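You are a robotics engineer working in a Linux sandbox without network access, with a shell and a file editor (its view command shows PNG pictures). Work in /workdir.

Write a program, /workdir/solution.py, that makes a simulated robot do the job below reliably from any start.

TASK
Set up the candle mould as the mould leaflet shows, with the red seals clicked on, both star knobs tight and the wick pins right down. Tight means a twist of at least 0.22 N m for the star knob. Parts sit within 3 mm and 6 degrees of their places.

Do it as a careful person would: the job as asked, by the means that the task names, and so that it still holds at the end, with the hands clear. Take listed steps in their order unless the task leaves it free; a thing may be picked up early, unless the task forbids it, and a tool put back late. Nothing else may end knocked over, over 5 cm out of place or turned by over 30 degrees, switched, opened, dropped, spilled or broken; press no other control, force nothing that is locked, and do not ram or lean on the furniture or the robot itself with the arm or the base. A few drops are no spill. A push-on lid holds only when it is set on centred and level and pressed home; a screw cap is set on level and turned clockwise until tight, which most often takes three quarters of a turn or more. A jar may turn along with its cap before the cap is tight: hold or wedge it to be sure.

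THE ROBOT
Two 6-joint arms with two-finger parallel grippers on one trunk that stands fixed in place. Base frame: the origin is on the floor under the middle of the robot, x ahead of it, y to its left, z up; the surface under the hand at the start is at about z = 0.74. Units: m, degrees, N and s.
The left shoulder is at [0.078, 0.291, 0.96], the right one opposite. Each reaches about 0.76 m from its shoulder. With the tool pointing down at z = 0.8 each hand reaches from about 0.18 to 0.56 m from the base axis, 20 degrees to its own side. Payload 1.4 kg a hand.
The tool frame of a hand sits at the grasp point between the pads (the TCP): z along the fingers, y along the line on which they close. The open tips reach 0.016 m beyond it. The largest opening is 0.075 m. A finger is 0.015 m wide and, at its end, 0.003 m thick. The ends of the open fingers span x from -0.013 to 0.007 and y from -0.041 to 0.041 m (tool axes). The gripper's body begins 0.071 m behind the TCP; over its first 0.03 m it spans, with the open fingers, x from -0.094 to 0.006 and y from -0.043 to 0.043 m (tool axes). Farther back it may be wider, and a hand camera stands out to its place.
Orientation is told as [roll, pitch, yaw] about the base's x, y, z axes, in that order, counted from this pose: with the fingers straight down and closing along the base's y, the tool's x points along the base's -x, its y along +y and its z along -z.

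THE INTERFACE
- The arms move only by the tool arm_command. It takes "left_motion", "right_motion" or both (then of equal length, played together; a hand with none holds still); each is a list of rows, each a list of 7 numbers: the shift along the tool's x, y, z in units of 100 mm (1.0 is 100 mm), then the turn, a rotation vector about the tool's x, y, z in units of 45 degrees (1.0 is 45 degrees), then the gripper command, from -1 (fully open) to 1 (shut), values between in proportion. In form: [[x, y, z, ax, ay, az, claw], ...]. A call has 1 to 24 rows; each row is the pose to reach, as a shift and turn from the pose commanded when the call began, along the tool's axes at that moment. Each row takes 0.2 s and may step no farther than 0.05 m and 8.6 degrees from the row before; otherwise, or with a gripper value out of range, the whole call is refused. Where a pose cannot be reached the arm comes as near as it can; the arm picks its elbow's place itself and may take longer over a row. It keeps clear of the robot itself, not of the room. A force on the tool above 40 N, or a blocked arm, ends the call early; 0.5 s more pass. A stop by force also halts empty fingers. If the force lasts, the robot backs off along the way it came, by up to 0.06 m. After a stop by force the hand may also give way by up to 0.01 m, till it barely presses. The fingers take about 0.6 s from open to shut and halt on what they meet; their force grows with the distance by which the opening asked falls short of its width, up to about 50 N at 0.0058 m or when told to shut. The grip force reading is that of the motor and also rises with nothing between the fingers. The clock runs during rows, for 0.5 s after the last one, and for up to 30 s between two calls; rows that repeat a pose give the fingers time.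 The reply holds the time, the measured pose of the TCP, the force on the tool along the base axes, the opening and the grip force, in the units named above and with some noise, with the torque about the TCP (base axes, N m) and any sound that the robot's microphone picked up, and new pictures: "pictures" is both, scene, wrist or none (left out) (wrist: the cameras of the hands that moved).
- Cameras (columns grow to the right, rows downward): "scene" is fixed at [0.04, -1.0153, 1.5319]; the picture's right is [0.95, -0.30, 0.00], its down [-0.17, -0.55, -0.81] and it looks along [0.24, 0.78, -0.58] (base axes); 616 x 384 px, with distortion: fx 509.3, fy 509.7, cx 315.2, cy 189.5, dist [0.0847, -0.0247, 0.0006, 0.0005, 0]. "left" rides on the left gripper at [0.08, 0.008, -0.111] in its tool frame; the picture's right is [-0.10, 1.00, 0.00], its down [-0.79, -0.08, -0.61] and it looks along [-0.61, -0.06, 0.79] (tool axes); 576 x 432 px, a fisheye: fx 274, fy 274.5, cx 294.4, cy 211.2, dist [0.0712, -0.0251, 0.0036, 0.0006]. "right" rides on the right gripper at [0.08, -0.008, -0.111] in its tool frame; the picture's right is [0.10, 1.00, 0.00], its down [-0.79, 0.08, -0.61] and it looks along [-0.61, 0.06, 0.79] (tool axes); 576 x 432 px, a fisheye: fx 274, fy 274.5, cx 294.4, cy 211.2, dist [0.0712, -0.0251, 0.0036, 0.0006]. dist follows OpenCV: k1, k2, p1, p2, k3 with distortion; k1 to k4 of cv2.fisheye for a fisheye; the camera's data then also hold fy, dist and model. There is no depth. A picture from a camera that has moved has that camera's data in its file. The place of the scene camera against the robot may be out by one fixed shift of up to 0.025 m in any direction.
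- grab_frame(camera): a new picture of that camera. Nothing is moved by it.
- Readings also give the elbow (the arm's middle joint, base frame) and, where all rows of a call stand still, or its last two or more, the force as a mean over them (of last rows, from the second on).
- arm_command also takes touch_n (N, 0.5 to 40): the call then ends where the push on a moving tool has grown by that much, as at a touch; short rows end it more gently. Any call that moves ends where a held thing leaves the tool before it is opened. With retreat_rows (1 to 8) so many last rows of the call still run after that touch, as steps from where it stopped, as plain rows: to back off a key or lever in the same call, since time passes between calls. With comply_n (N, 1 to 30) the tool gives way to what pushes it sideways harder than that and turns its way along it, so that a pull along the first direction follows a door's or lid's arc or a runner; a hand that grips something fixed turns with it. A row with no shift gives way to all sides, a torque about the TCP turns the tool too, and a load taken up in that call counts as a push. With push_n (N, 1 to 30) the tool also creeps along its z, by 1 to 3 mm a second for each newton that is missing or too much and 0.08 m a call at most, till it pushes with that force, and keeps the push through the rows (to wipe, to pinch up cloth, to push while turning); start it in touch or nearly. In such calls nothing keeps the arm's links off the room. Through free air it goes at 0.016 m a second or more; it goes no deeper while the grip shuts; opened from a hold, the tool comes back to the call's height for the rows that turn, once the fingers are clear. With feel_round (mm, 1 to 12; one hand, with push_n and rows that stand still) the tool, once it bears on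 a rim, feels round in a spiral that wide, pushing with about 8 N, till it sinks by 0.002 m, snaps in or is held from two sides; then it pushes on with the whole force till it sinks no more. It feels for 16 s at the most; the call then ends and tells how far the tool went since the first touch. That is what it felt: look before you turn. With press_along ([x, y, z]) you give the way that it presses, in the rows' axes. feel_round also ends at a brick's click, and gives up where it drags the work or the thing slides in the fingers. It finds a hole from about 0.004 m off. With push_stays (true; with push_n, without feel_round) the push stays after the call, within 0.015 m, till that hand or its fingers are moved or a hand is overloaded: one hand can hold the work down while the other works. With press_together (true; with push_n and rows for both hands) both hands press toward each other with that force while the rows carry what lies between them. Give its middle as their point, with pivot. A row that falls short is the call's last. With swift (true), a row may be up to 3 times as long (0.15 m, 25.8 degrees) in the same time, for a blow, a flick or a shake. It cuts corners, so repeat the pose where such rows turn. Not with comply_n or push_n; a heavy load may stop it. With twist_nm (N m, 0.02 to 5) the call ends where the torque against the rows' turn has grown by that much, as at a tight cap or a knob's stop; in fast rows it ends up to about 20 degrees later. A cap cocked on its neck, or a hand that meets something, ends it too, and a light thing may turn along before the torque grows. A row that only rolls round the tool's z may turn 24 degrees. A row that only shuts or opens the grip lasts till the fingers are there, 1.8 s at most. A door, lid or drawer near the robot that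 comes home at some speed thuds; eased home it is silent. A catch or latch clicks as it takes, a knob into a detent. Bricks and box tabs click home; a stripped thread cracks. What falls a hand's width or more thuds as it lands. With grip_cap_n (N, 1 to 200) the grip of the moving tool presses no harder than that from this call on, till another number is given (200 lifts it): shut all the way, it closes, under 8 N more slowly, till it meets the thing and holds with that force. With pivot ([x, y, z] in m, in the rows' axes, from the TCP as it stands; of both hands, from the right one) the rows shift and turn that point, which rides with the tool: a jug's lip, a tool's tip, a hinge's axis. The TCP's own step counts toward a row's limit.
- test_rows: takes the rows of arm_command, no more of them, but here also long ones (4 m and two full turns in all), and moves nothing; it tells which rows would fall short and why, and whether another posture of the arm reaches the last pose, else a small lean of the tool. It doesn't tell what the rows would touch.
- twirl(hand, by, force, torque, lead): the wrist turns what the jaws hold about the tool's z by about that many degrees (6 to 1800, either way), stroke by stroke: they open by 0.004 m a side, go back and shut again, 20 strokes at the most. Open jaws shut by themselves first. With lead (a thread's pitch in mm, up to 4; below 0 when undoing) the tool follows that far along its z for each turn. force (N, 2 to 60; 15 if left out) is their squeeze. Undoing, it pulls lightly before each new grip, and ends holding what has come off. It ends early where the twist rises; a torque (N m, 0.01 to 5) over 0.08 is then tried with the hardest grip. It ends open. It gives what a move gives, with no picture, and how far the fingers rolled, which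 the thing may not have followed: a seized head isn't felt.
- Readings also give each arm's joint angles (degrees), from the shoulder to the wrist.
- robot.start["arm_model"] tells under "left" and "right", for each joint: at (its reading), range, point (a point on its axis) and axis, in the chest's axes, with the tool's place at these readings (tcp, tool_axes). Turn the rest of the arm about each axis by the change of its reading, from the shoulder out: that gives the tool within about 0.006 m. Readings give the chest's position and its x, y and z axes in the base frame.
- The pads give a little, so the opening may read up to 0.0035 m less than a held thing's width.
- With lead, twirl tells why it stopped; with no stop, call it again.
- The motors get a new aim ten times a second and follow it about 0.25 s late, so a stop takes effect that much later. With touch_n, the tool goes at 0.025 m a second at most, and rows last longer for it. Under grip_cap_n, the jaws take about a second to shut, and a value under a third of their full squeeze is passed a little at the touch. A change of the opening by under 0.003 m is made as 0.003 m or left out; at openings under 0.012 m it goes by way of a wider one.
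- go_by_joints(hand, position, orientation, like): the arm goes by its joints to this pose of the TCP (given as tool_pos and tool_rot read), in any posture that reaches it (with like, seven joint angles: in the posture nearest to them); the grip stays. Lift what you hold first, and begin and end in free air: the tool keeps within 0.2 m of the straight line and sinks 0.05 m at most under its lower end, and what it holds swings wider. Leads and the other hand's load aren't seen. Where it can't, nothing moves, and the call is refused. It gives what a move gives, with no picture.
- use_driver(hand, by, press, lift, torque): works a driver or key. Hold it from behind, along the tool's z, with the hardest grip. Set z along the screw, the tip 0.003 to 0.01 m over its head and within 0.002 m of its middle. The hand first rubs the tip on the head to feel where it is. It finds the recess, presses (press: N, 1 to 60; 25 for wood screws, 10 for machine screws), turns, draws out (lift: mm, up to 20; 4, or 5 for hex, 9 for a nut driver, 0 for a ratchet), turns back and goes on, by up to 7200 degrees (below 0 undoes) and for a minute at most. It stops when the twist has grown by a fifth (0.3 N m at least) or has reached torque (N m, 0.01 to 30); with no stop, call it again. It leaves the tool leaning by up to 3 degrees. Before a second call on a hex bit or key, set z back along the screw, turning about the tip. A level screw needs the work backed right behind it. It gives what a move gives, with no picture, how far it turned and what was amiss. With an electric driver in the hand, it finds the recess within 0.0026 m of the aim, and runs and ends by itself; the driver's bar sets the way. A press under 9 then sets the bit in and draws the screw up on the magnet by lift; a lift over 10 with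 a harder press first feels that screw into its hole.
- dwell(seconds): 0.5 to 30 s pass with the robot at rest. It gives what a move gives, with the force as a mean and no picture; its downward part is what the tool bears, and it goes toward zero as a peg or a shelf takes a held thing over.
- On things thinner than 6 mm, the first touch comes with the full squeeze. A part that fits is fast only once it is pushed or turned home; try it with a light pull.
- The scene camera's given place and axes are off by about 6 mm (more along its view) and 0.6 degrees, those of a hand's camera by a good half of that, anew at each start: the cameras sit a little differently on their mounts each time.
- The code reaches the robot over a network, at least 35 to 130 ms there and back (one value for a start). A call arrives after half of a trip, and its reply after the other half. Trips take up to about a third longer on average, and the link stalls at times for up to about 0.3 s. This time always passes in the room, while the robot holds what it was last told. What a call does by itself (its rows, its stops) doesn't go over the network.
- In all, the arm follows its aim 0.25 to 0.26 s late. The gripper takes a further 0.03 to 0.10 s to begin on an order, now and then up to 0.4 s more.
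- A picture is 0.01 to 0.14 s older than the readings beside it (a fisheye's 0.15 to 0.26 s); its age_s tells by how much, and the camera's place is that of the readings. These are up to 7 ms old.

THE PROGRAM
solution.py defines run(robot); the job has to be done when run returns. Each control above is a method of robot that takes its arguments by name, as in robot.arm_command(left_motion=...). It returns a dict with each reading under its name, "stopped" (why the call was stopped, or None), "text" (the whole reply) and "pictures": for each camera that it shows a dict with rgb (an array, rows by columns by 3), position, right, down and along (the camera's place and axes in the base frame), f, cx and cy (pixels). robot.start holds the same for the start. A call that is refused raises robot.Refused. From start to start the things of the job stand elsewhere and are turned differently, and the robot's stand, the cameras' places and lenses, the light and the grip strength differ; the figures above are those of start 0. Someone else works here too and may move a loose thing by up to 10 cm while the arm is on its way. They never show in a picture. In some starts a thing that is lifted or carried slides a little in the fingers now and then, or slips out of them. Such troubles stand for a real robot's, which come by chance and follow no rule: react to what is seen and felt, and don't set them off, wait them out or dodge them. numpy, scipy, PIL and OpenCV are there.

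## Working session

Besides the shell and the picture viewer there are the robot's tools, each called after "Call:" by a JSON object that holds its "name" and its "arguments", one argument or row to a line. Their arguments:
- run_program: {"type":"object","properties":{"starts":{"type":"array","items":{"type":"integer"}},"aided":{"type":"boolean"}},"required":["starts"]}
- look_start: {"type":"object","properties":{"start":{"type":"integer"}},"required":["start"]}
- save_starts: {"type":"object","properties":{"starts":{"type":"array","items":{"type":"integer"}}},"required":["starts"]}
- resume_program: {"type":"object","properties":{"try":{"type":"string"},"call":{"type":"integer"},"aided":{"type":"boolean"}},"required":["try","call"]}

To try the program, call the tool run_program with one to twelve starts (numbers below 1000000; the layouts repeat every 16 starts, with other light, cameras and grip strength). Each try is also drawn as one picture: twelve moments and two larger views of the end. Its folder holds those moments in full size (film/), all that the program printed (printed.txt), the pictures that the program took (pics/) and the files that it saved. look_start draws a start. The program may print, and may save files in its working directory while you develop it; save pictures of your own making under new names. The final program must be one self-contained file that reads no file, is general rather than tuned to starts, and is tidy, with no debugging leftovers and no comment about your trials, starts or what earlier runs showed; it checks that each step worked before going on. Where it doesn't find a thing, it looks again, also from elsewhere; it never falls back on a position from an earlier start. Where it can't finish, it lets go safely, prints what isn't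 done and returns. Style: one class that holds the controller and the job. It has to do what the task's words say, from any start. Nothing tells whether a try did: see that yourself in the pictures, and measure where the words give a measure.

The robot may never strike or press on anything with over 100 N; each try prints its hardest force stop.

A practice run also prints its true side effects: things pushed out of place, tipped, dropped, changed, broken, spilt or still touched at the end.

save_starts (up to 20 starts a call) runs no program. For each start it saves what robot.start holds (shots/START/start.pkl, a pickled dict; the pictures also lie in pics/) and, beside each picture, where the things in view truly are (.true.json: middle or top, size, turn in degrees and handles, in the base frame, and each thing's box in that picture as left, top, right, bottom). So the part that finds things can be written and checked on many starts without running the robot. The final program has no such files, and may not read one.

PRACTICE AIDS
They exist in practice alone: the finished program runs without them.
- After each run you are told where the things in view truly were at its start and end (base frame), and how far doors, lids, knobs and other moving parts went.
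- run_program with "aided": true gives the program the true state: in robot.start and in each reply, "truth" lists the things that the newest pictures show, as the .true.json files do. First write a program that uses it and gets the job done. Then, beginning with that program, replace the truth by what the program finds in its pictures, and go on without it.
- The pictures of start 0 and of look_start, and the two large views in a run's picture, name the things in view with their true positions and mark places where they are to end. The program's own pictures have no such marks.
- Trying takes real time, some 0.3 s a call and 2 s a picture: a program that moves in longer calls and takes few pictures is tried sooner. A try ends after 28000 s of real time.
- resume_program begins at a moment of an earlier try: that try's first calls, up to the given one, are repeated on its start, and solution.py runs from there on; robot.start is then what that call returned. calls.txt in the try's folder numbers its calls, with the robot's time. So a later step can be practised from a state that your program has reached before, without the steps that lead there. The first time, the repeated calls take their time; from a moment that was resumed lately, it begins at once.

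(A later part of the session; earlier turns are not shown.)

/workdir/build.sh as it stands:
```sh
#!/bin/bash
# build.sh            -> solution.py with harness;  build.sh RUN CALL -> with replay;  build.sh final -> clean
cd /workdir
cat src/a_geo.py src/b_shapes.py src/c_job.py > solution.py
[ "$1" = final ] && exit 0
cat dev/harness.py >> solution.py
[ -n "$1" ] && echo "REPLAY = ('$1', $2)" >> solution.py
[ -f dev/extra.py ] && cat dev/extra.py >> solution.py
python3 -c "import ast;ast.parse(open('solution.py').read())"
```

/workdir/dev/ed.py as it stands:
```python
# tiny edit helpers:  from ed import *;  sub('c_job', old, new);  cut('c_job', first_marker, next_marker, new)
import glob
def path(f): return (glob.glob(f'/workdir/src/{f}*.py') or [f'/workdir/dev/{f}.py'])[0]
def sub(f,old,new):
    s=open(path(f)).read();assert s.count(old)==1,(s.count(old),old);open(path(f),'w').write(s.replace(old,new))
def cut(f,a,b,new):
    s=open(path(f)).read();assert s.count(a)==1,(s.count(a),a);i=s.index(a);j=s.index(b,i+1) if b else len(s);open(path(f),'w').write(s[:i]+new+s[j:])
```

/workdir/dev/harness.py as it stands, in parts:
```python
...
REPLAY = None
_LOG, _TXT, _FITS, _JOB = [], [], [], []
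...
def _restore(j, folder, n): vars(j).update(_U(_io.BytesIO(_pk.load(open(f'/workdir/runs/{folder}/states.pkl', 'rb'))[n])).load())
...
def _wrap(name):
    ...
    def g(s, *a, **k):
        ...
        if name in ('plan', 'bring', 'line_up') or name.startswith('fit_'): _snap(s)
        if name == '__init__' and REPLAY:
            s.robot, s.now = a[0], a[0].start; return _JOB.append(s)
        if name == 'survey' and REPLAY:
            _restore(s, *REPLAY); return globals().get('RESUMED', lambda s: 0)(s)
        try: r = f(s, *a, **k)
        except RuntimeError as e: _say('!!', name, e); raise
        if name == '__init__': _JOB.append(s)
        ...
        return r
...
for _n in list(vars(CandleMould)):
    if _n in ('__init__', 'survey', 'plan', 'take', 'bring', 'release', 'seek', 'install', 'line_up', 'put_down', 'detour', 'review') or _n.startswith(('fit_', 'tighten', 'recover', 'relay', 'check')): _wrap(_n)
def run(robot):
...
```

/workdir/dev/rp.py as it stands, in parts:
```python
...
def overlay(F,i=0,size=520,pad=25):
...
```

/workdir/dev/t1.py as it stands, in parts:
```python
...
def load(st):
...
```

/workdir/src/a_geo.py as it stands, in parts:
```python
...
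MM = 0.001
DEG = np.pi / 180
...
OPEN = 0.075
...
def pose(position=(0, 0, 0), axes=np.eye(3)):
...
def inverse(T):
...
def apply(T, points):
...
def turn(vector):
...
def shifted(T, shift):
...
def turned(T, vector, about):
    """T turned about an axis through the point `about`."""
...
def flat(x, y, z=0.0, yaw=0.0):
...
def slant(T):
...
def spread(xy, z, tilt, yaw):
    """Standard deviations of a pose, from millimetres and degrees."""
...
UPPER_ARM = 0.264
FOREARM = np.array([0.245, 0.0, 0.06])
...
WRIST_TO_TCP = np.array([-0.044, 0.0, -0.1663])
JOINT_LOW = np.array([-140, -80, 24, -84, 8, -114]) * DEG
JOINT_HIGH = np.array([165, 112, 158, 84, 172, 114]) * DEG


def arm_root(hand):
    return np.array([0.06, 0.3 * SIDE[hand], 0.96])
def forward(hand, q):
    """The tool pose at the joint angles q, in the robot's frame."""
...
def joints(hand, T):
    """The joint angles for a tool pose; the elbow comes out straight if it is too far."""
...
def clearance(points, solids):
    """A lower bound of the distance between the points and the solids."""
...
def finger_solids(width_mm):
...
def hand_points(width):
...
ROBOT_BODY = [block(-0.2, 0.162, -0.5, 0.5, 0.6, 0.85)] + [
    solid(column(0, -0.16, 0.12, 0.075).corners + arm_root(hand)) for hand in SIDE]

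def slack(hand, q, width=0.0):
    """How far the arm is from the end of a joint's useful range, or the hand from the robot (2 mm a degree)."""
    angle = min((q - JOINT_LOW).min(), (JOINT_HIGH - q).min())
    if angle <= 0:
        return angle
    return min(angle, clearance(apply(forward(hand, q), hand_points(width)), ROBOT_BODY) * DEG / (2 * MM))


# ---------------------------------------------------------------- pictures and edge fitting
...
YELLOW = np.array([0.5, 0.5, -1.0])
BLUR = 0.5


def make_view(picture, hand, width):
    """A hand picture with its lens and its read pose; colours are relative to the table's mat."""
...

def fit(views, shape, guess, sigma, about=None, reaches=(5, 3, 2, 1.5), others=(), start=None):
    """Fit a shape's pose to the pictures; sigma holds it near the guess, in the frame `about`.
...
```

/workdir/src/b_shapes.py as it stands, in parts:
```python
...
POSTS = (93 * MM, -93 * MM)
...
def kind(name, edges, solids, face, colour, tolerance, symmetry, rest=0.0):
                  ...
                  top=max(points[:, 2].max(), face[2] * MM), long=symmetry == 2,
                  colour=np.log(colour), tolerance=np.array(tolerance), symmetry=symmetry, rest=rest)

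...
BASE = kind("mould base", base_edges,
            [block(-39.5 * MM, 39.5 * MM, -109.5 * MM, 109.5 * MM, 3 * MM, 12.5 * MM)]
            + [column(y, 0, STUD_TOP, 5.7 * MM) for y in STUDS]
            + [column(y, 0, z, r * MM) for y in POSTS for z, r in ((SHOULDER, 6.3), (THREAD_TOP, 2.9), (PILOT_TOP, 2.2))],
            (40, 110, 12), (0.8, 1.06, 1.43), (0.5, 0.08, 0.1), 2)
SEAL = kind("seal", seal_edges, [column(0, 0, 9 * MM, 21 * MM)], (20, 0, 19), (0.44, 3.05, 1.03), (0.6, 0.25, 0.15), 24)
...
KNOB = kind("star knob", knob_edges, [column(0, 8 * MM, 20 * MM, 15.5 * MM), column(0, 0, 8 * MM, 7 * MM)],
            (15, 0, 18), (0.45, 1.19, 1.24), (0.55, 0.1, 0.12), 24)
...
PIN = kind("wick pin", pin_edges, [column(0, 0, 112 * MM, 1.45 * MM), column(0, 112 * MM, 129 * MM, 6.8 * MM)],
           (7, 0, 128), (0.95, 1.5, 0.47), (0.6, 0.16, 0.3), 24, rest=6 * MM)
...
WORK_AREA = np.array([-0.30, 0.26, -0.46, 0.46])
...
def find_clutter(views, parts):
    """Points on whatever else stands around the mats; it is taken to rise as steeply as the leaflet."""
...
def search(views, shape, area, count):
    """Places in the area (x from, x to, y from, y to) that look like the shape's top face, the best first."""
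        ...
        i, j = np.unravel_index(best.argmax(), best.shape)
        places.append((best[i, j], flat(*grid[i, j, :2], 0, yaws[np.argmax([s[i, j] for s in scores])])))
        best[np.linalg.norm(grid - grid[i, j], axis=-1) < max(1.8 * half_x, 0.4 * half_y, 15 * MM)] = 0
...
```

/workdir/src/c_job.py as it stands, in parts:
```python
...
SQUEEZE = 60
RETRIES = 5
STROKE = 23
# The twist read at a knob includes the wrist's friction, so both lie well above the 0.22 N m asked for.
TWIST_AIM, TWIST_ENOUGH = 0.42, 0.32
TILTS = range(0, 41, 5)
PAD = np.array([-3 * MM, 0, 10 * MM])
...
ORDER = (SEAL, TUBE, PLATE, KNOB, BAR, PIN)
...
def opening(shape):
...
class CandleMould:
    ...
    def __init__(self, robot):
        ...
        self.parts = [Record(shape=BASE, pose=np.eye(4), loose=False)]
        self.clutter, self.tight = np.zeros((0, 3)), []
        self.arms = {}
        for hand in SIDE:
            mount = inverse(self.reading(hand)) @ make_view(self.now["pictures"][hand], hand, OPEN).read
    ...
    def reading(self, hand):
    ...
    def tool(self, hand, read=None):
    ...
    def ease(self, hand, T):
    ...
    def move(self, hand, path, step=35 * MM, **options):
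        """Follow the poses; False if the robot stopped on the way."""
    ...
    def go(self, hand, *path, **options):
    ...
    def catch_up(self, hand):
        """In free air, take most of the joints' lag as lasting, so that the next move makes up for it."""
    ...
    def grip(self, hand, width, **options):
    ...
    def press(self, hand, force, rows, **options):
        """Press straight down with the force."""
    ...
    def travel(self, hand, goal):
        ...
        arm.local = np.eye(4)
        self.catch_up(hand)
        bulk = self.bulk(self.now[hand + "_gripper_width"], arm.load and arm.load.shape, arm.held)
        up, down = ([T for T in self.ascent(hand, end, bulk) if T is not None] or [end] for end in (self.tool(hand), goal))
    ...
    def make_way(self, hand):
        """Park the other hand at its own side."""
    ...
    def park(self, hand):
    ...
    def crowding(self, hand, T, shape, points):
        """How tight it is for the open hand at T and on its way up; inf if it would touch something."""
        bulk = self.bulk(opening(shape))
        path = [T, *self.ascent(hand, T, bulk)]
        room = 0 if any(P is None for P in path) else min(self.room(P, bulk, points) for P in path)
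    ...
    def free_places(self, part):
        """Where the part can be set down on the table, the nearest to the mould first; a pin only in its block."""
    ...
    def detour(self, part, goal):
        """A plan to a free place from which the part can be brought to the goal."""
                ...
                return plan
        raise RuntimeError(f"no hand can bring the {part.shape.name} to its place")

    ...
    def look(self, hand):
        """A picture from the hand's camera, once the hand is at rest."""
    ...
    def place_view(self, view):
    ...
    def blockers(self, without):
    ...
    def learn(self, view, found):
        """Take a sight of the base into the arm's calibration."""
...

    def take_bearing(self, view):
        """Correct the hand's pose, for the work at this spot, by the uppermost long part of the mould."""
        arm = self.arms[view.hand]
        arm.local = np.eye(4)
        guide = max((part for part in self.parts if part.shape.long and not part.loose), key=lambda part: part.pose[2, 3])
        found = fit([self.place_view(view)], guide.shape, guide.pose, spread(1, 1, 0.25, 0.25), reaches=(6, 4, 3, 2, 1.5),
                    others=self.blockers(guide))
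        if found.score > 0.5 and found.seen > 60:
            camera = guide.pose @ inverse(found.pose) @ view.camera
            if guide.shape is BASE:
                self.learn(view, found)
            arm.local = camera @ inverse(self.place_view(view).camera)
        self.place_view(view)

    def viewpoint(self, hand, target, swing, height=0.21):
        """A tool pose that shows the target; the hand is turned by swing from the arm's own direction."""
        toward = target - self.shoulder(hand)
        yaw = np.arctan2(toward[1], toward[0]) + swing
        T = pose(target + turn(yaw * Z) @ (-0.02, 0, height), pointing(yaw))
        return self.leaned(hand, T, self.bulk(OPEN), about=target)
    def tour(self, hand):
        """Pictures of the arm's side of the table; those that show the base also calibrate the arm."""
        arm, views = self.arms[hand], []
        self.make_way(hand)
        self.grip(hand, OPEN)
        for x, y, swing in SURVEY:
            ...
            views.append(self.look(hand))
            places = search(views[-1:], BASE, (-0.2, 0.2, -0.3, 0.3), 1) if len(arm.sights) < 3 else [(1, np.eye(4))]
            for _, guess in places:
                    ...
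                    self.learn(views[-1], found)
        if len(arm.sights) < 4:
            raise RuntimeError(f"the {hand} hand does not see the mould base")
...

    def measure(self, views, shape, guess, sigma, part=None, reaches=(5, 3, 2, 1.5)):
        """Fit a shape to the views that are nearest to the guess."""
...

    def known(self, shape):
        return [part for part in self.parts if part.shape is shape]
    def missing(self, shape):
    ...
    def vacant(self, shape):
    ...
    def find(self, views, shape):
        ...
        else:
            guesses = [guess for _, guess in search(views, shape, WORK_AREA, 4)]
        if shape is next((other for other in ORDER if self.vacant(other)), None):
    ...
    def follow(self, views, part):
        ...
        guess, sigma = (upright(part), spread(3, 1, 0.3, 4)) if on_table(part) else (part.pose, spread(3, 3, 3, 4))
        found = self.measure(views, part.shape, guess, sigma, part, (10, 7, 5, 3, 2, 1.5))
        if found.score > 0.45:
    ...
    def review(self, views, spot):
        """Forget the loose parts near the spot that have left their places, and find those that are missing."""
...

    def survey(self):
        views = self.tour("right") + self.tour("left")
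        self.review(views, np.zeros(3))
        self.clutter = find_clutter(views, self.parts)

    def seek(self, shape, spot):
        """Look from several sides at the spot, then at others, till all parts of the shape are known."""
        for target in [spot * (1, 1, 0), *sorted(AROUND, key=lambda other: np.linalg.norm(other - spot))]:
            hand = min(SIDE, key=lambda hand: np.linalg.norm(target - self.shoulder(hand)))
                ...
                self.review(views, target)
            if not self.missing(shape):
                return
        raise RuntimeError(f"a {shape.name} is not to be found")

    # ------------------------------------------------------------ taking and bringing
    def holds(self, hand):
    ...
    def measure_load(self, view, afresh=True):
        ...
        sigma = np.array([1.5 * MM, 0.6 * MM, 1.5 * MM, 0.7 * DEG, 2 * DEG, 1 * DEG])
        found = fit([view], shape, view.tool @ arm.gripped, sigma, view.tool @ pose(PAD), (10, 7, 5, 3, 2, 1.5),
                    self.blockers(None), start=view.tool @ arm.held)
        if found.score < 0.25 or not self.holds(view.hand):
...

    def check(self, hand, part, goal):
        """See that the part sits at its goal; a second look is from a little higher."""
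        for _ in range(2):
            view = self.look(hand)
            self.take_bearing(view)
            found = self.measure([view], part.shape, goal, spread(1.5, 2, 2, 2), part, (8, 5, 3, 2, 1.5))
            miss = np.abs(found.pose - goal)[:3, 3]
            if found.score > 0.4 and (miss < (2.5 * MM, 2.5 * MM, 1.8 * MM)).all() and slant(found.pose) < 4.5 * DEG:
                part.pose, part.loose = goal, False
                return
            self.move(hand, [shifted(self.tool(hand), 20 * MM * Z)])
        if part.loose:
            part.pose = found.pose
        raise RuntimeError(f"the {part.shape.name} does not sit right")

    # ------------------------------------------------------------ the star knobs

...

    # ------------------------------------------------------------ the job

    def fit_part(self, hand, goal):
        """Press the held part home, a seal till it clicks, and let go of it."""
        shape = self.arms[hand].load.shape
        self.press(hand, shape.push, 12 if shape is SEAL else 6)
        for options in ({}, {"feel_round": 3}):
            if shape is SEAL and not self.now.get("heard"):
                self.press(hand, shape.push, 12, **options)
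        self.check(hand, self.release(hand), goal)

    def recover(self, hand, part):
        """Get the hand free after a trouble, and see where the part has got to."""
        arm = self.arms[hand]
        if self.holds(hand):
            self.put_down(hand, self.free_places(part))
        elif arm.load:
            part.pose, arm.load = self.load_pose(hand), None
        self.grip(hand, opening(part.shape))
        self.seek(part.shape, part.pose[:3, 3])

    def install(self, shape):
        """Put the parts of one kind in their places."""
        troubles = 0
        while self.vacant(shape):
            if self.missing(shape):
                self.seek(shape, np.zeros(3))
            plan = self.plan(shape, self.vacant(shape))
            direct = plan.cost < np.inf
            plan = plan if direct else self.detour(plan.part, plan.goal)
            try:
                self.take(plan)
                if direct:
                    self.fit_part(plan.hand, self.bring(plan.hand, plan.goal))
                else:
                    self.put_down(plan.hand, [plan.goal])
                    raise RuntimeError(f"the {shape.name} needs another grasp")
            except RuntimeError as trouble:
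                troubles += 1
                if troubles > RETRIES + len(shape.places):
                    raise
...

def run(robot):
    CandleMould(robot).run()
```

```bash
cd /workdir && cat > dev/at.py <<'E'
# at(run, n): job state from the last snapshot before call n, and the view of call n
import sys;sys.path.insert(0,'/workdir/dev')
from rp import *
import rp
_C={}
def at(run,n,snap=None):
    if run not in _C: _C[run]=(_pk_load(run,'log'),_pk_load(run,'states'))
    L,S=_C[run];j=object.__new__(CandleMould);rp._restore(j,run,snap or max(k for k in S if k<=n));j.now=L[n][2]
    return j,view_of(j,L,n)
def _pk_load(run,f):
    import pickle;return pickle.load(open(f'/workdir/runs/{run}/{f}.pkl','rb'))
def view_of(j,L,n):
    o=L[n][2];keep=j.now;j.now=o;h=next(c for c in o['pictures'] if c!='scene');p=o['pictures'][h];p['rgb']=cv2.imdecode(p['png'],1);p['n']=n
    v=make_view(p,h,o[h+'_gripper_width']);v.angles=joints(h,j.reading(h));j.now=keep;return j.place_view(v)
def log_of(run): return _C[run][0]
def ov(v,shape,r,others=(),size=400): return overlay(Record(views=[v],shape=shape,r=r,others=others),0,size)
def sheet(t,cols=3,out='/workdir/v/a.png'):
    t=list(t)
    while len(t)%cols: t.append(0*t[0])
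    cv2.imwrite(out,np.vstack([np.hstack(t[i:i+cols]) for i in range(0,len(t),cols)]))
six=rp._six
E
cat > /tmp/t.py <<'E'
import sys;sys.path.insert(0,'/workdir/dev')
from at import *
t=[]
for run,n in [('023_start19',103),('023_start19',120),('023_start22',435),('023_start22',491),('023_start22',503),('023_start22',513),('023_start22',525),('023_start22',558),('023_start31',160),('023_start31',255),('023_start22',183),('023_start22',185)]:
    j,v=at(run,n);j.arms[v.hand].local=np.eye(4);j.place_view(v)
    g=max((p for p in j.parts if p.shape.long and not p.loose), key=lambda p: p.pose[2, 3])
    o=j.blockers(g);print(run,n,g.shape.name)
    for sig,re in ((spread(1,1,.25,.25),(6,4,3,2,1.5)),(spread(2,1.5,.4,.6),(10,7,5,3,2,1.5)),(spread(3,2,.5,1),(14,10,7,5,3,2,1.5))):
        r=fit([v],g.shape,g.pose,sig,reaches=re,others=o);print('   %.2f/%d'%(r.score,r.seen),six(inverse(g.pose)@r.pose))
    t.append(ov(v,g.shape,r,o,330))
sheet(t,4)
E
python3 /tmp/t.py
```

```text
023_start19 103 mould base
   0.19/247 [0.5 -0.2 2.0][-0.1 -0.1 -0.0]
   0.46/251 [3.0 -1.7 0.8][-0.4 0.1 -0.2]
   0.85/252 [3.0 -4.9 0.6][0.1 -0.2 -0.1]
023_start19 120 mould base
   0.48/262 [2.2 0.1 0.0][0.1 -0.1 -0.1]
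   0.87/257 [2.1 -3.9 0.6][0.2 -0.1 -0.1]
   0.88/257 [2.1 -3.9 0.5][0.2 -0.1 -0.0]
023_start22 435 pouring plate
   0.57/132 [2.5 -0.2 -1.0][-0.1 0.1 -0.6]
   0.87/135 [3.2 -0.1 -0.8][-0.0 0.2 -1.9]
   0.86/136 [3.2 -0.1 -0.9][0.1 0.3 -1.9]
023_start22 491 wick bar
   0.20/170 [2.3 0.0 1.2][-0.2 0.0 0.3]
   0.91/173 [4.1 -2.2 0.2][0.1 -0.2 -1.4]
   0.91/173 [4.1 -2.1 0.2][-0.0 -0.4 -1.5]
023_start22 503 wick bar
   0.37/177 [2.7 -1.3 0.7][0.1 0.0 -0.3]
   0.93/175 [3.8 -2.0 0.0][0.2 -0.3 -1.3]
   0.93/175 [4.0 -1.7 -0.3][0.1 -0.4 -1.4]
023_start22 513 wick bar
   0.22/173 [1.9 -0.5 0.6][-0.3 0.0 0.5]
   0.92/183 [4.1 -2.1 0.3][0.1 -0.3 -1.4]
   0.92/183 [4.1 -2.1 0.4][0.0 -0.4 -1.5]
023_start22 525 wick bar
   0.17/155 [1.6 -0.3 0.6][-0.2 0.0 0.3]
   0.91/162 [4.0 -1.3 -0.5][0.1 -0.2 -1.5]
   0.91/161 [4.2 -1.1 -0.8][0.1 -0.3 -1.6]
023_start22 558 wick bar
   0.28/145 [3.0 -0.8 1.3][-0.0 0.0 -0.1]
   0.84/142 [4.0 -1.3 -0.1][0.2 -0.1 -1.4]
   0.85/141 [4.0 -1.3 -0.1][0.2 -0.1 -1.4]
023_start31 160 mould base
   0.54/254 [-0.9 0.8 -0.7][0.3 -0.0 -0.2]
   0.75/256 [-1.3 -1.1 0.5][-0.1 -0.2 -0.3]
   0.76/256 [-1.4 -1.2 0.5][-0.1 -0.3 -0.3]
023_start31 255 mould base
   0.51/256 [-0.9 0.7 -1.1][0.3 -0.1 -0.2]
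   0.71/257 [-1.3 -1.1 0.2][-0.1 -0.2 -0.3]
   0.71/257 [-1.3 -1.1 0.2][-0.1 -0.2 -0.3]
023_start22 183 mould base
   0.84/74 [1.8 -1.2 0.8][0.1 -0.3 -0.3]
   0.95/75 [1.9 -4.3 0.9][-0.2 -0.1 -0.3]
   0.96/74 [2.0 -4.7 0.5][-0.2 -0.1 -0.3]
023_start22 185 mould base
   0.83/79 [2.0 -0.5 0.5][0.1 -0.2 -0.3]
   0.96/82 [2.1 -3.8 0.9][-0.4 0.1 -0.2]
   0.95/81 [2.2 -4.2 0.5][-0.4 0.2 -0.3]
```

View /workdir/v/a.png

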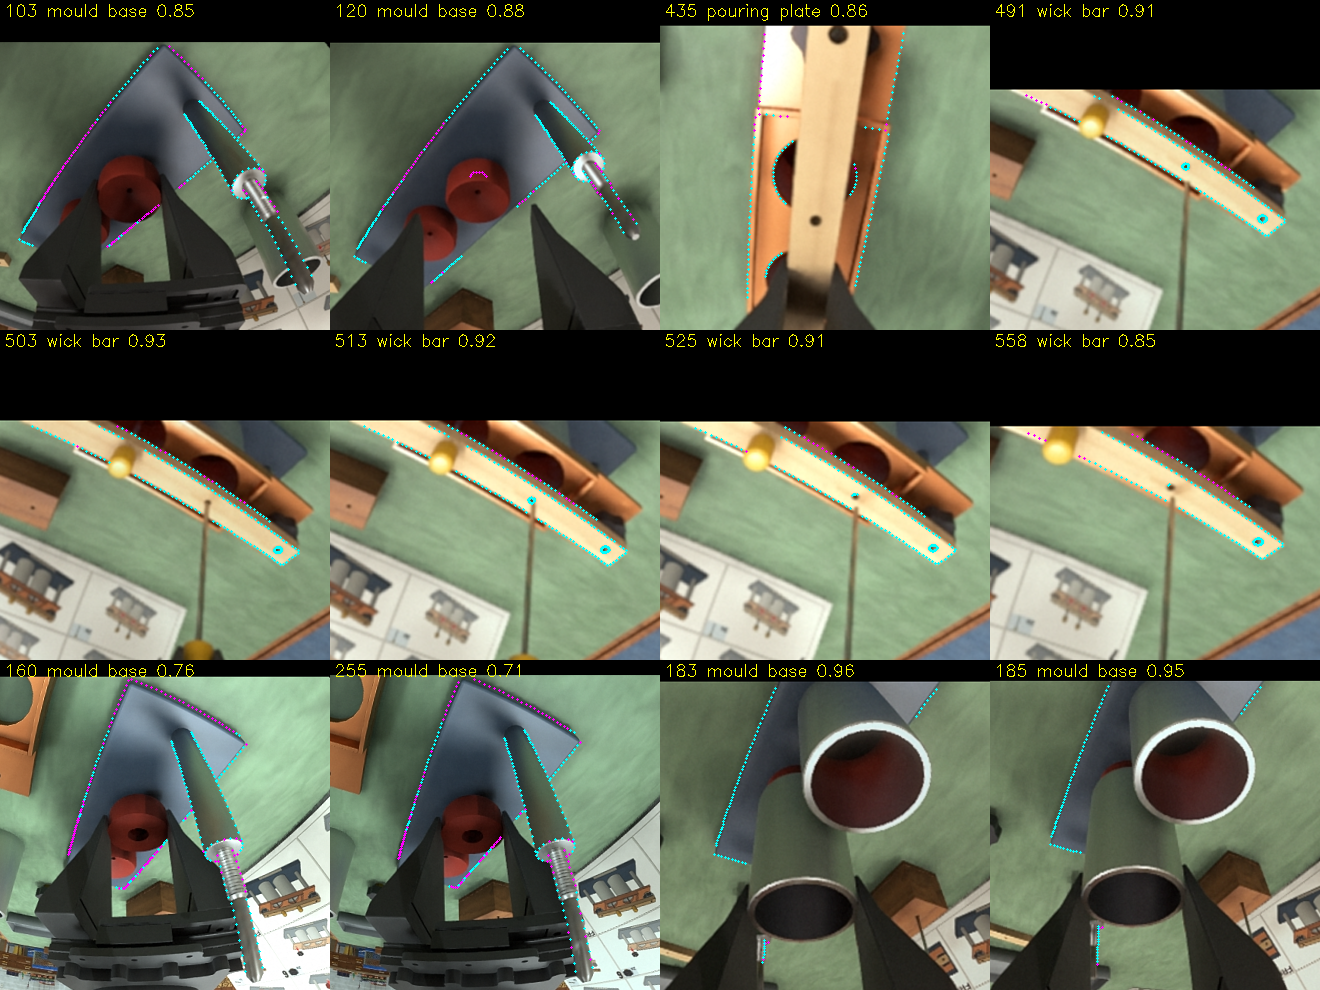

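```bash
cd /workdir && cat > /tmp/e.py <<'E'
import sys;sys.path.insert(0,'/workdir/dev')
from ed import *
# reach margin in mm
sub('a_geo','JOINT_LOW = np.array([-140, -80, 24, -84, 8, -114]) * DEG','JOINT_LOW = np.array([-140, -80, 0, -84, 8, -114]) * DEG')
sub('a_geo','''JOINT_HIGH = np.array([165, 112, 158, 84, 172, 114]) * DEG
''','''JOINT_HIGH = np.array([165, 112, 158, 84, 172, 114]) * DEG
# With a straighter elbow the forces that are read mean nothing.
FULL_STRETCH = 0.511
''')
cut('a_geo','def slack(hand','\n\n# ----','''def slack(hand, q, width=0.0):
    """How far the arm is from a joint's end, from its full stretch, or from the robot's body (2 mm a degree)."""
    stretch = np.linalg.norm(UPPER_ARM * Z + turn((q[2] - np.pi / 2) * Y) @ FOREARM)
    angle = min((q - JOINT_LOW).min(), (JOINT_HIGH - q).min(), (FULL_STRETCH - stretch) * DEG / (2 * MM))
    if angle <= 0:
        return angle
    return min(angle, clearance(apply(forward(hand, q), hand_points(width)), ROBOT_BODY) * DEG / (2 * MM))
''')
sub('c_job','''        """How tight it is for the open hand at T and on its way up; inf if it would touch something."""
        bulk = self.bulk(opening(shape))
''','''        """How tight it is for the hand at T and on its way up, open or shut; inf if it would touch something."""
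        bulk = self.bulk(opening(shape)) + [(finger_solids(round(shape.width / MM) - 4), np.eye(4))]
''')
cut('c_job','    def take_bearing','    def viewpoint','''    def take_bearing(self, view):
        """Correct the hand's pose, for the work at this spot, by the uppermost long part of the mould."""
        arm = self.arms[view.hand]
        arm.local = np.eye(4)
        guide = max((part for part in self.parts if part.shape.long and not part.loose), key=lambda part: part.pose[2, 3])
        narrow, wide = (fit([self.place_view(view)], guide.shape, guide.pose, sigma, None, reaches, self.blockers(guide))
                        for sigma, reaches in ((spread(1.5, 1, 0.25, 0.3), NEAR), (spread(3, 1.5, 0.3, 1), FAR)))
        found = wide if wide.score > narrow.score + 0.03 else narrow
        if found.score < 0.35 and found.seen > 120:
            self.oriented = False
            raise RuntimeError("the mould is not where it was")
        if found.score > 0.5 and found.seen > 60:
            camera = guide.pose @ inverse(found.pose) @ view.camera
            if guide.shape is BASE:
                self.learn(view, found)
            arm.local = camera @ inverse(self.place_view(view).camera)
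        self.place_view(view)

''')
sub('a_geo','''BLUR = 0.5
''','''BLUR = 0.5
# How many pixels away edges are sought, round by round.
NEAR, WIDE, FAR = (5, 3, 2, 1.5), (10, 7, 5, 3, 2, 1.5), (14, 10, 7, 5, 3, 2, 1.5)
''')
sub('a_geo','reaches=(5, 3, 2, 1.5), others','reaches=NEAR, others')
sub('c_job','''        arm, views = self.arms[hand], []
        self.make_way(hand)''','''        arm, views = self.arms[hand], []
        arm.sights = []
        self.make_way(hand)''')
cut('c_job','            places = search(views[-1:], BASE','        if len(arm.sights) < 4','''            places = search(views[-1:], BASE, (-0.2, 0.2, -0.3, 0.3), 1) if len(arm.sights) < 3 else []
            found = max((self.measure(views[-1:], BASE, guess, spread(12, 12, 3, 3), self.parts[0], FAR)
                         for guess in places + [np.eye(4)]), key=lambda found: found.score)
            if found.score > 0.6 and found.seen > 150:
                self.learn(views[-1], found)
''')
sub('b_shapes','places.append((best[i, j], flat(*grid[i, j, :2], 0, yaws[np.argmax([s[i, j] for s in scores])])))','places.append(flat(*grid[i, j, :2], 0, yaws[np.argmax([s[i, j] for s in scores])]))')
sub('c_job','guesses = [guess for _, guess in search(views, shape, WORK_AREA, 4)]','guesses = search(views, shape, WORK_AREA, 4)')
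cut('c_job','    def measure(self','    def known','''    def measure(self, views, shape, guess, sigma, part=None, reaches=NEAR):
        """Fit a shape to the views that are nearest to the guess."""
        views = sorted(views, key=lambda view: np.linalg.norm(view.camera[:3, 3] - guess[:3, 3]))[:6]
        starts = [guess @ flat(0, 0, 0, a * DEG) for a in ((-20, 0, 20) if shape is KNOB else (0,))]
        fits = [fit(views, shape, T, sigma, T @ pose(shape.low * Z), reaches, self.blockers(part)) for T in starts]
        return max(fits, key=lambda found: found.score)

''')
sub('b_shapes','symmetry=symmetry, rest=rest)','symmetry=symmetry, rest=rest, low=0.0)')
sub('c_job','found = self.measure(views, part.shape, guess, sigma, part, (10, 7, 5, 3, 2, 1.5))','found = self.measure(views, part.shape, guess, sigma, part, WIDE)')
sub('c_job','''view.tool @ pose(PAD), (10, 7, 5, 3, 2, 1.5),
                    self.blockers(None), start''','''view.tool @ pose(PAD), WIDE,
                    self.blockers(None), start''')
cut('c_job','    def survey','    def seek','''    def survey(self):
        """Calibrate both arms against the mould where it stands, and find the loose parts."""
        self.parts = [part for part in self.parts if not part.loose]
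        views = self.tour("right") + self.tour("left")
        self.review(views, np.zeros(3))
        self.clutter, self.oriented, self.doubt = find_clutter(views, self.parts), True, None

''')
sub('c_job','''            if not self.missing(shape):
                return
        raise RuntimeError(f"a {shape.name} is not to be found")''','''            if not self.missing(shape):
                self.doubt = None
                return
        raise LookupError(f"a {shape.name} is not to be found")''')
sub('c_job','raise RuntimeError(f"no hand can bring the {part.shape.name} to its place")','raise LookupError(f"no hand can bring the {part.shape.name} to its place")')
sub('c_job','''            self.catch_up(hand)
            self.go(hand, *self.descent''','''            if self.ease(hand, T) < -1 * DEG:
                raise RuntimeError(f"the {shape.name} is out of this grasp's reach")
            self.catch_up(hand)
            self.go(hand, *self.descent''')
cut('c_job','    def check(','    # ------------------------------------------------------------ the star knobs','''    def check(self, hand, part, goal):
        """See that the part sits at its goal; a second look is from a little higher."""
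        for _ in range(2):
            view = self.look(hand)
            self.take_bearing(view)
            found = self.measure([view], part.shape, goal, spread(0.6, 3, 2, 2), part, WIDE[1:])
            miss = np.abs(apply(found.pose - goal, part.shape.low * Z))
            if found.score > 0.4 and (miss < (2.5 * MM, 2.5 * MM, 1.6 * MM)).all() and slant(found.pose) < 4.5 * DEG:
                part.pose, part.loose = goal, False
                return
            self.move(hand, [shifted(self.tool(hand), 20 * MM * Z)])
        if part.loose:
            part.pose = found.pose
        raise RuntimeError(f"the {part.shape.name} does not sit right")

''')
cut('c_job','    # ------------------------------------------------------------ the job','def run(robot)','''    # ------------------------------------------------------------ the job

    def thread(self, hand, goal):
        """Dab the pin's tip round the hole in its seal till it sinks in."""
        for swing in DABS:
            if (self.load_pose(hand) - goal)[2, 3] > 1.4 * MM:
                place = turned(goal, swing, apply(goal, PIN.low * Z))
                self.steer(hand, shifted(place, 7 * MM * Z))
                self.lower(hand, shifted(place, -2 * MM * Z), 5)

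    def fit_part(self, hand, goal):
        """Press the held part home, a seal till it clicks, and let go of it."""
        shape = self.arms[hand].load.shape
        if shape is PIN:
            self.thread(hand, goal)
        self.press(hand, shape.push, 12 if shape is SEAL else 6)
        for options in ({}, {"feel_round": 3}):
            if shape is SEAL and not self.now.get("heard"):
                self.press(hand, shape.push, 12, **options)
        self.check(hand, self.release(hand), goal)

    def install(self, shape):
        """Put one part of this kind in its place, or to where it can be grasped better."""
        plan = self.plan(shape, self.vacant(shape))
        direct = plan.cost < np.inf
        plan = plan if direct else self.detour(plan.part, plan.goal)
        self.doubt = plan.part
        self.take(plan)
        if direct:
            self.fit_part(plan.hand, self.bring(plan.hand, plan.goal))
            self.doubt = None
        else:
            self.put_down(plan.hand, [plan.goal])

    def free_hands(self):
        """After a trouble: set down what a hand still holds, and open the fingers."""
        for hand, arm in self.arms.items():
            if self.holds(hand):
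                self.put_down(hand, self.free_places(arm.load))
            elif arm.load:
                arm.load.pose, arm.load = self.load_pose(hand), None
            if arm.width == 0:
                self.grip(hand, min(self.now[hand + "_gripper_width"] + 16 * MM, OPEN))

    def advance(self):
        """Take the next step that the state of the job calls for."""
        shape = next((shape for shape in ORDER if self.vacant(shape)), None)
        if not self.oriented:
            self.survey()
        elif self.doubt:
            self.seek(self.doubt.shape, self.doubt.pose[:3, 3])
        elif not self.vacant(KNOB) and len(self.tight) < len(POSTS):
            self.fit_knob(self.known(KNOB)[len(self.tight)])
        elif self.missing(shape):
            self.seek(shape, np.zeros(3))
        else:
            self.install(shape)

    def undone(self):
        counts = [(len(self.vacant(shape)), f"{shape.name} to fit") for shape in ORDER]
        counts.append((len(POSTS) - len(self.tight), "star knob to tighten"))
        return ", ".join(f"{count} x {what}" for count, what in counts if count)

    def withdraw(self):
        """Let go of everything, and take both hands out of the way."""
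        self.free_hands()
        for hand, arm in self.arms.items():
            if not arm.parked:
                self.park(hand)

    def run(self):
        states = []
        while self.undone() and states.count(self.undone()) < PATIENCE:
            states.append(self.undone())
            try:
                self.free_hands()
                self.advance()
            except RuntimeError as trouble:
                print(f"Trying again: {trouble}.")
            except LookupError as trouble:
                print(f"Giving up: {trouble}.")
                break
        for _ in range(RETRIES):
            try:
                self.withdraw()
                break
            except RuntimeError as trouble:
                print(f"While withdrawing: {trouble}.")
        print(f"Not done: {self.undone()}." if self.undone() else "The candle mould is set up.")


''')
sub('c_job','''RETRIES = 5
''','''RETRIES = 5
PATIENCE = 16
''')
sub('c_job','''TILTS = range''','''DABS = [np.zeros(3)] + [turn(a * DEG * Z) @ (0.7 * DEG * X) for a in (0, 180, 60, 240, 120, 300)]
TILTS = range''')
sub('c_job','''        self.clutter, self.tight = np.zeros((0, 3)), []
''','''        self.clutter, self.tight = np.zeros((0, 3)), []
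        self.oriented, self.doubt = False, None
''')
sub('harness',"""        if name == '__init__' and REPLAY:
            s.robot, s.now = a[0], a[0].start; return _JOB.append(s)
""","""        if name == '__init__' and REPLAY:
            s.robot, s.now, s.oriented, s.doubt = a[0], a[0].start, True, None; _JOB.append(s)
            _restore(s, *REPLAY); return globals().get('RESUMED', lambda s: 0)(s)
""")
sub('harness',"""        if name == 'survey' and REPLAY:
            _restore(s, *REPLAY); return globals().get('RESUMED', lambda s: 0)(s)
""","")
sub('harness',"except RuntimeError as e: _say","except (RuntimeError, LookupError) as e: _say")
sub('harness',"'put_down', 'detour', 'review')","'put_down', 'detour', 'review', 'thread')")
E
python3 /tmp/e.py && ./build.sh && python3 dev/feas.py "range(16)"
```

```text
0 [0.435, -0.075] seal:l0/7 seal:r15/24 tube:r0/17 tube:r25/32 plate:r0/9 knob:r0/2 knob:r35/38 bar:r5/21 pin:r20/21 pin:r20/23 24s
1 [0.435, -0.075] seal:r0/22 seal:l15/34 tube:l0/15 tube:l25/49 plate:r15/22 knob:r0/4 knob:r15/18 bar:r5+8/57 pin:r20/20 pin:r20/23 18s
2 [0.385, -0.075] seal:l0/5 seal:r0/22 tube:l0/7 tube:r25/28 plate:l15/43 knob:r0/1 knob:r0/9 bar:r0+4/37 pin:r15/17 pin:r20/20 20s
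3 [0.385, -0.125] seal:r0/5 seal:l15/22 tube:l15/17 tube:r20/27 plate:r15/38 knob:r0/4 knob:r0/9 bar:r0/15 pin:r15/16 pin:r15/17 17s
4 [0.435, -0.225] seal:r0/6 seal:r15/25 tube:r0/1 tube:r0/12 plate:r0/4 knob:r0/1 knob:r5/9 bar:r0/5 pin:r25/25 pin:r25/29 13s
5 [0.435, -0.175] seal:r5/13 seal:r5/19 tube:r0/7 tube:l30/38 plate:r0/3 knob:r0/1 knob:r0/15 bar:r0/5 pin:r20/23 pin:r25/25 19s
6 [0.435, -0.075] seal:l0/7 seal:r15/28 tube:l20/21 tube:l25/48 plate:r5/11 knob:r15/21 knob:r0/22 bar:r0/7 pin:r25/26 pin:r30/30 19s
7 [0.485, -0.075] seal:l20/43 seal:l35/89 tube:r0/3 tube:r40/75 plate:r15/20 knob:r0/8 knob:r40/58 bar:r15/21 pin:r25/29 pin:r30/34 18s
8 [0.385, -0.125] seal:l0/8 seal:r0/20 tube:r0/3 tube:l15/20 plate:r20/27 knob:r0/7 knob:r0/20 bar:r0/9 pin:r15/16 pin:r15/17 23s
9 [0.435, -0.075] seal:l0/16 seal:r20/48 tube:l15/16 tube:r15/24 plate:r5/17 knob:r0/4 knob:r15/20 bar:r0/8 pin:r20/20 pin:r25/25 18s
10 [0.485, -0.225] seal:r0/5 seal:r15/24 tube:r30/31 tube:r30/46 plate:r0/5 knob:r0/8 knob:r0/9 bar:r0/5 pin:r30/30 pin:r30/31 14s
11 [0.385, -0.225] seal:r0/3 seal:r15/39 tube:r0/2 tube:r15/24 plate:r0/3 knob:r0/1 knob:r0/35 bar:r0/20 pin:r15/16 pin:r15/18 17s
12 (0.435, -0.075) seal:l0/7 seal:r0/46 tube:l0/16 tube:r30/48 plate:r0/8 knob:r0/4 knob:r15/22 bar:r0/8 pin:r20/20 pin:r25/25 21s
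13 [0.435, -0.175] seal:r0/5 seal:r35/42 tube:r0/2 tube:r0/6 plate:r0/17 knob:r0/3 knob:r15/17 bar:r0/6 pin:r15/17 pin:r15/20 13s
14 [0.435, -0.175] seal:r0/5 seal:r35/43 tube:r0/1 tube:l30/38 plate:r0/4 knob:r0/4 knob:r5/28 bar:r0/5 pin:r15/18 pin:r20/20 17s
15 [0.385, -0.125] seal:r0/6 seal:r0/19 tube:r0/1 tube:l15/20 plate:r0/9 knob:r0/3 knob:r0/5 bar:r20+8/69 pin:r15/16 pin:r15/17 14s
```

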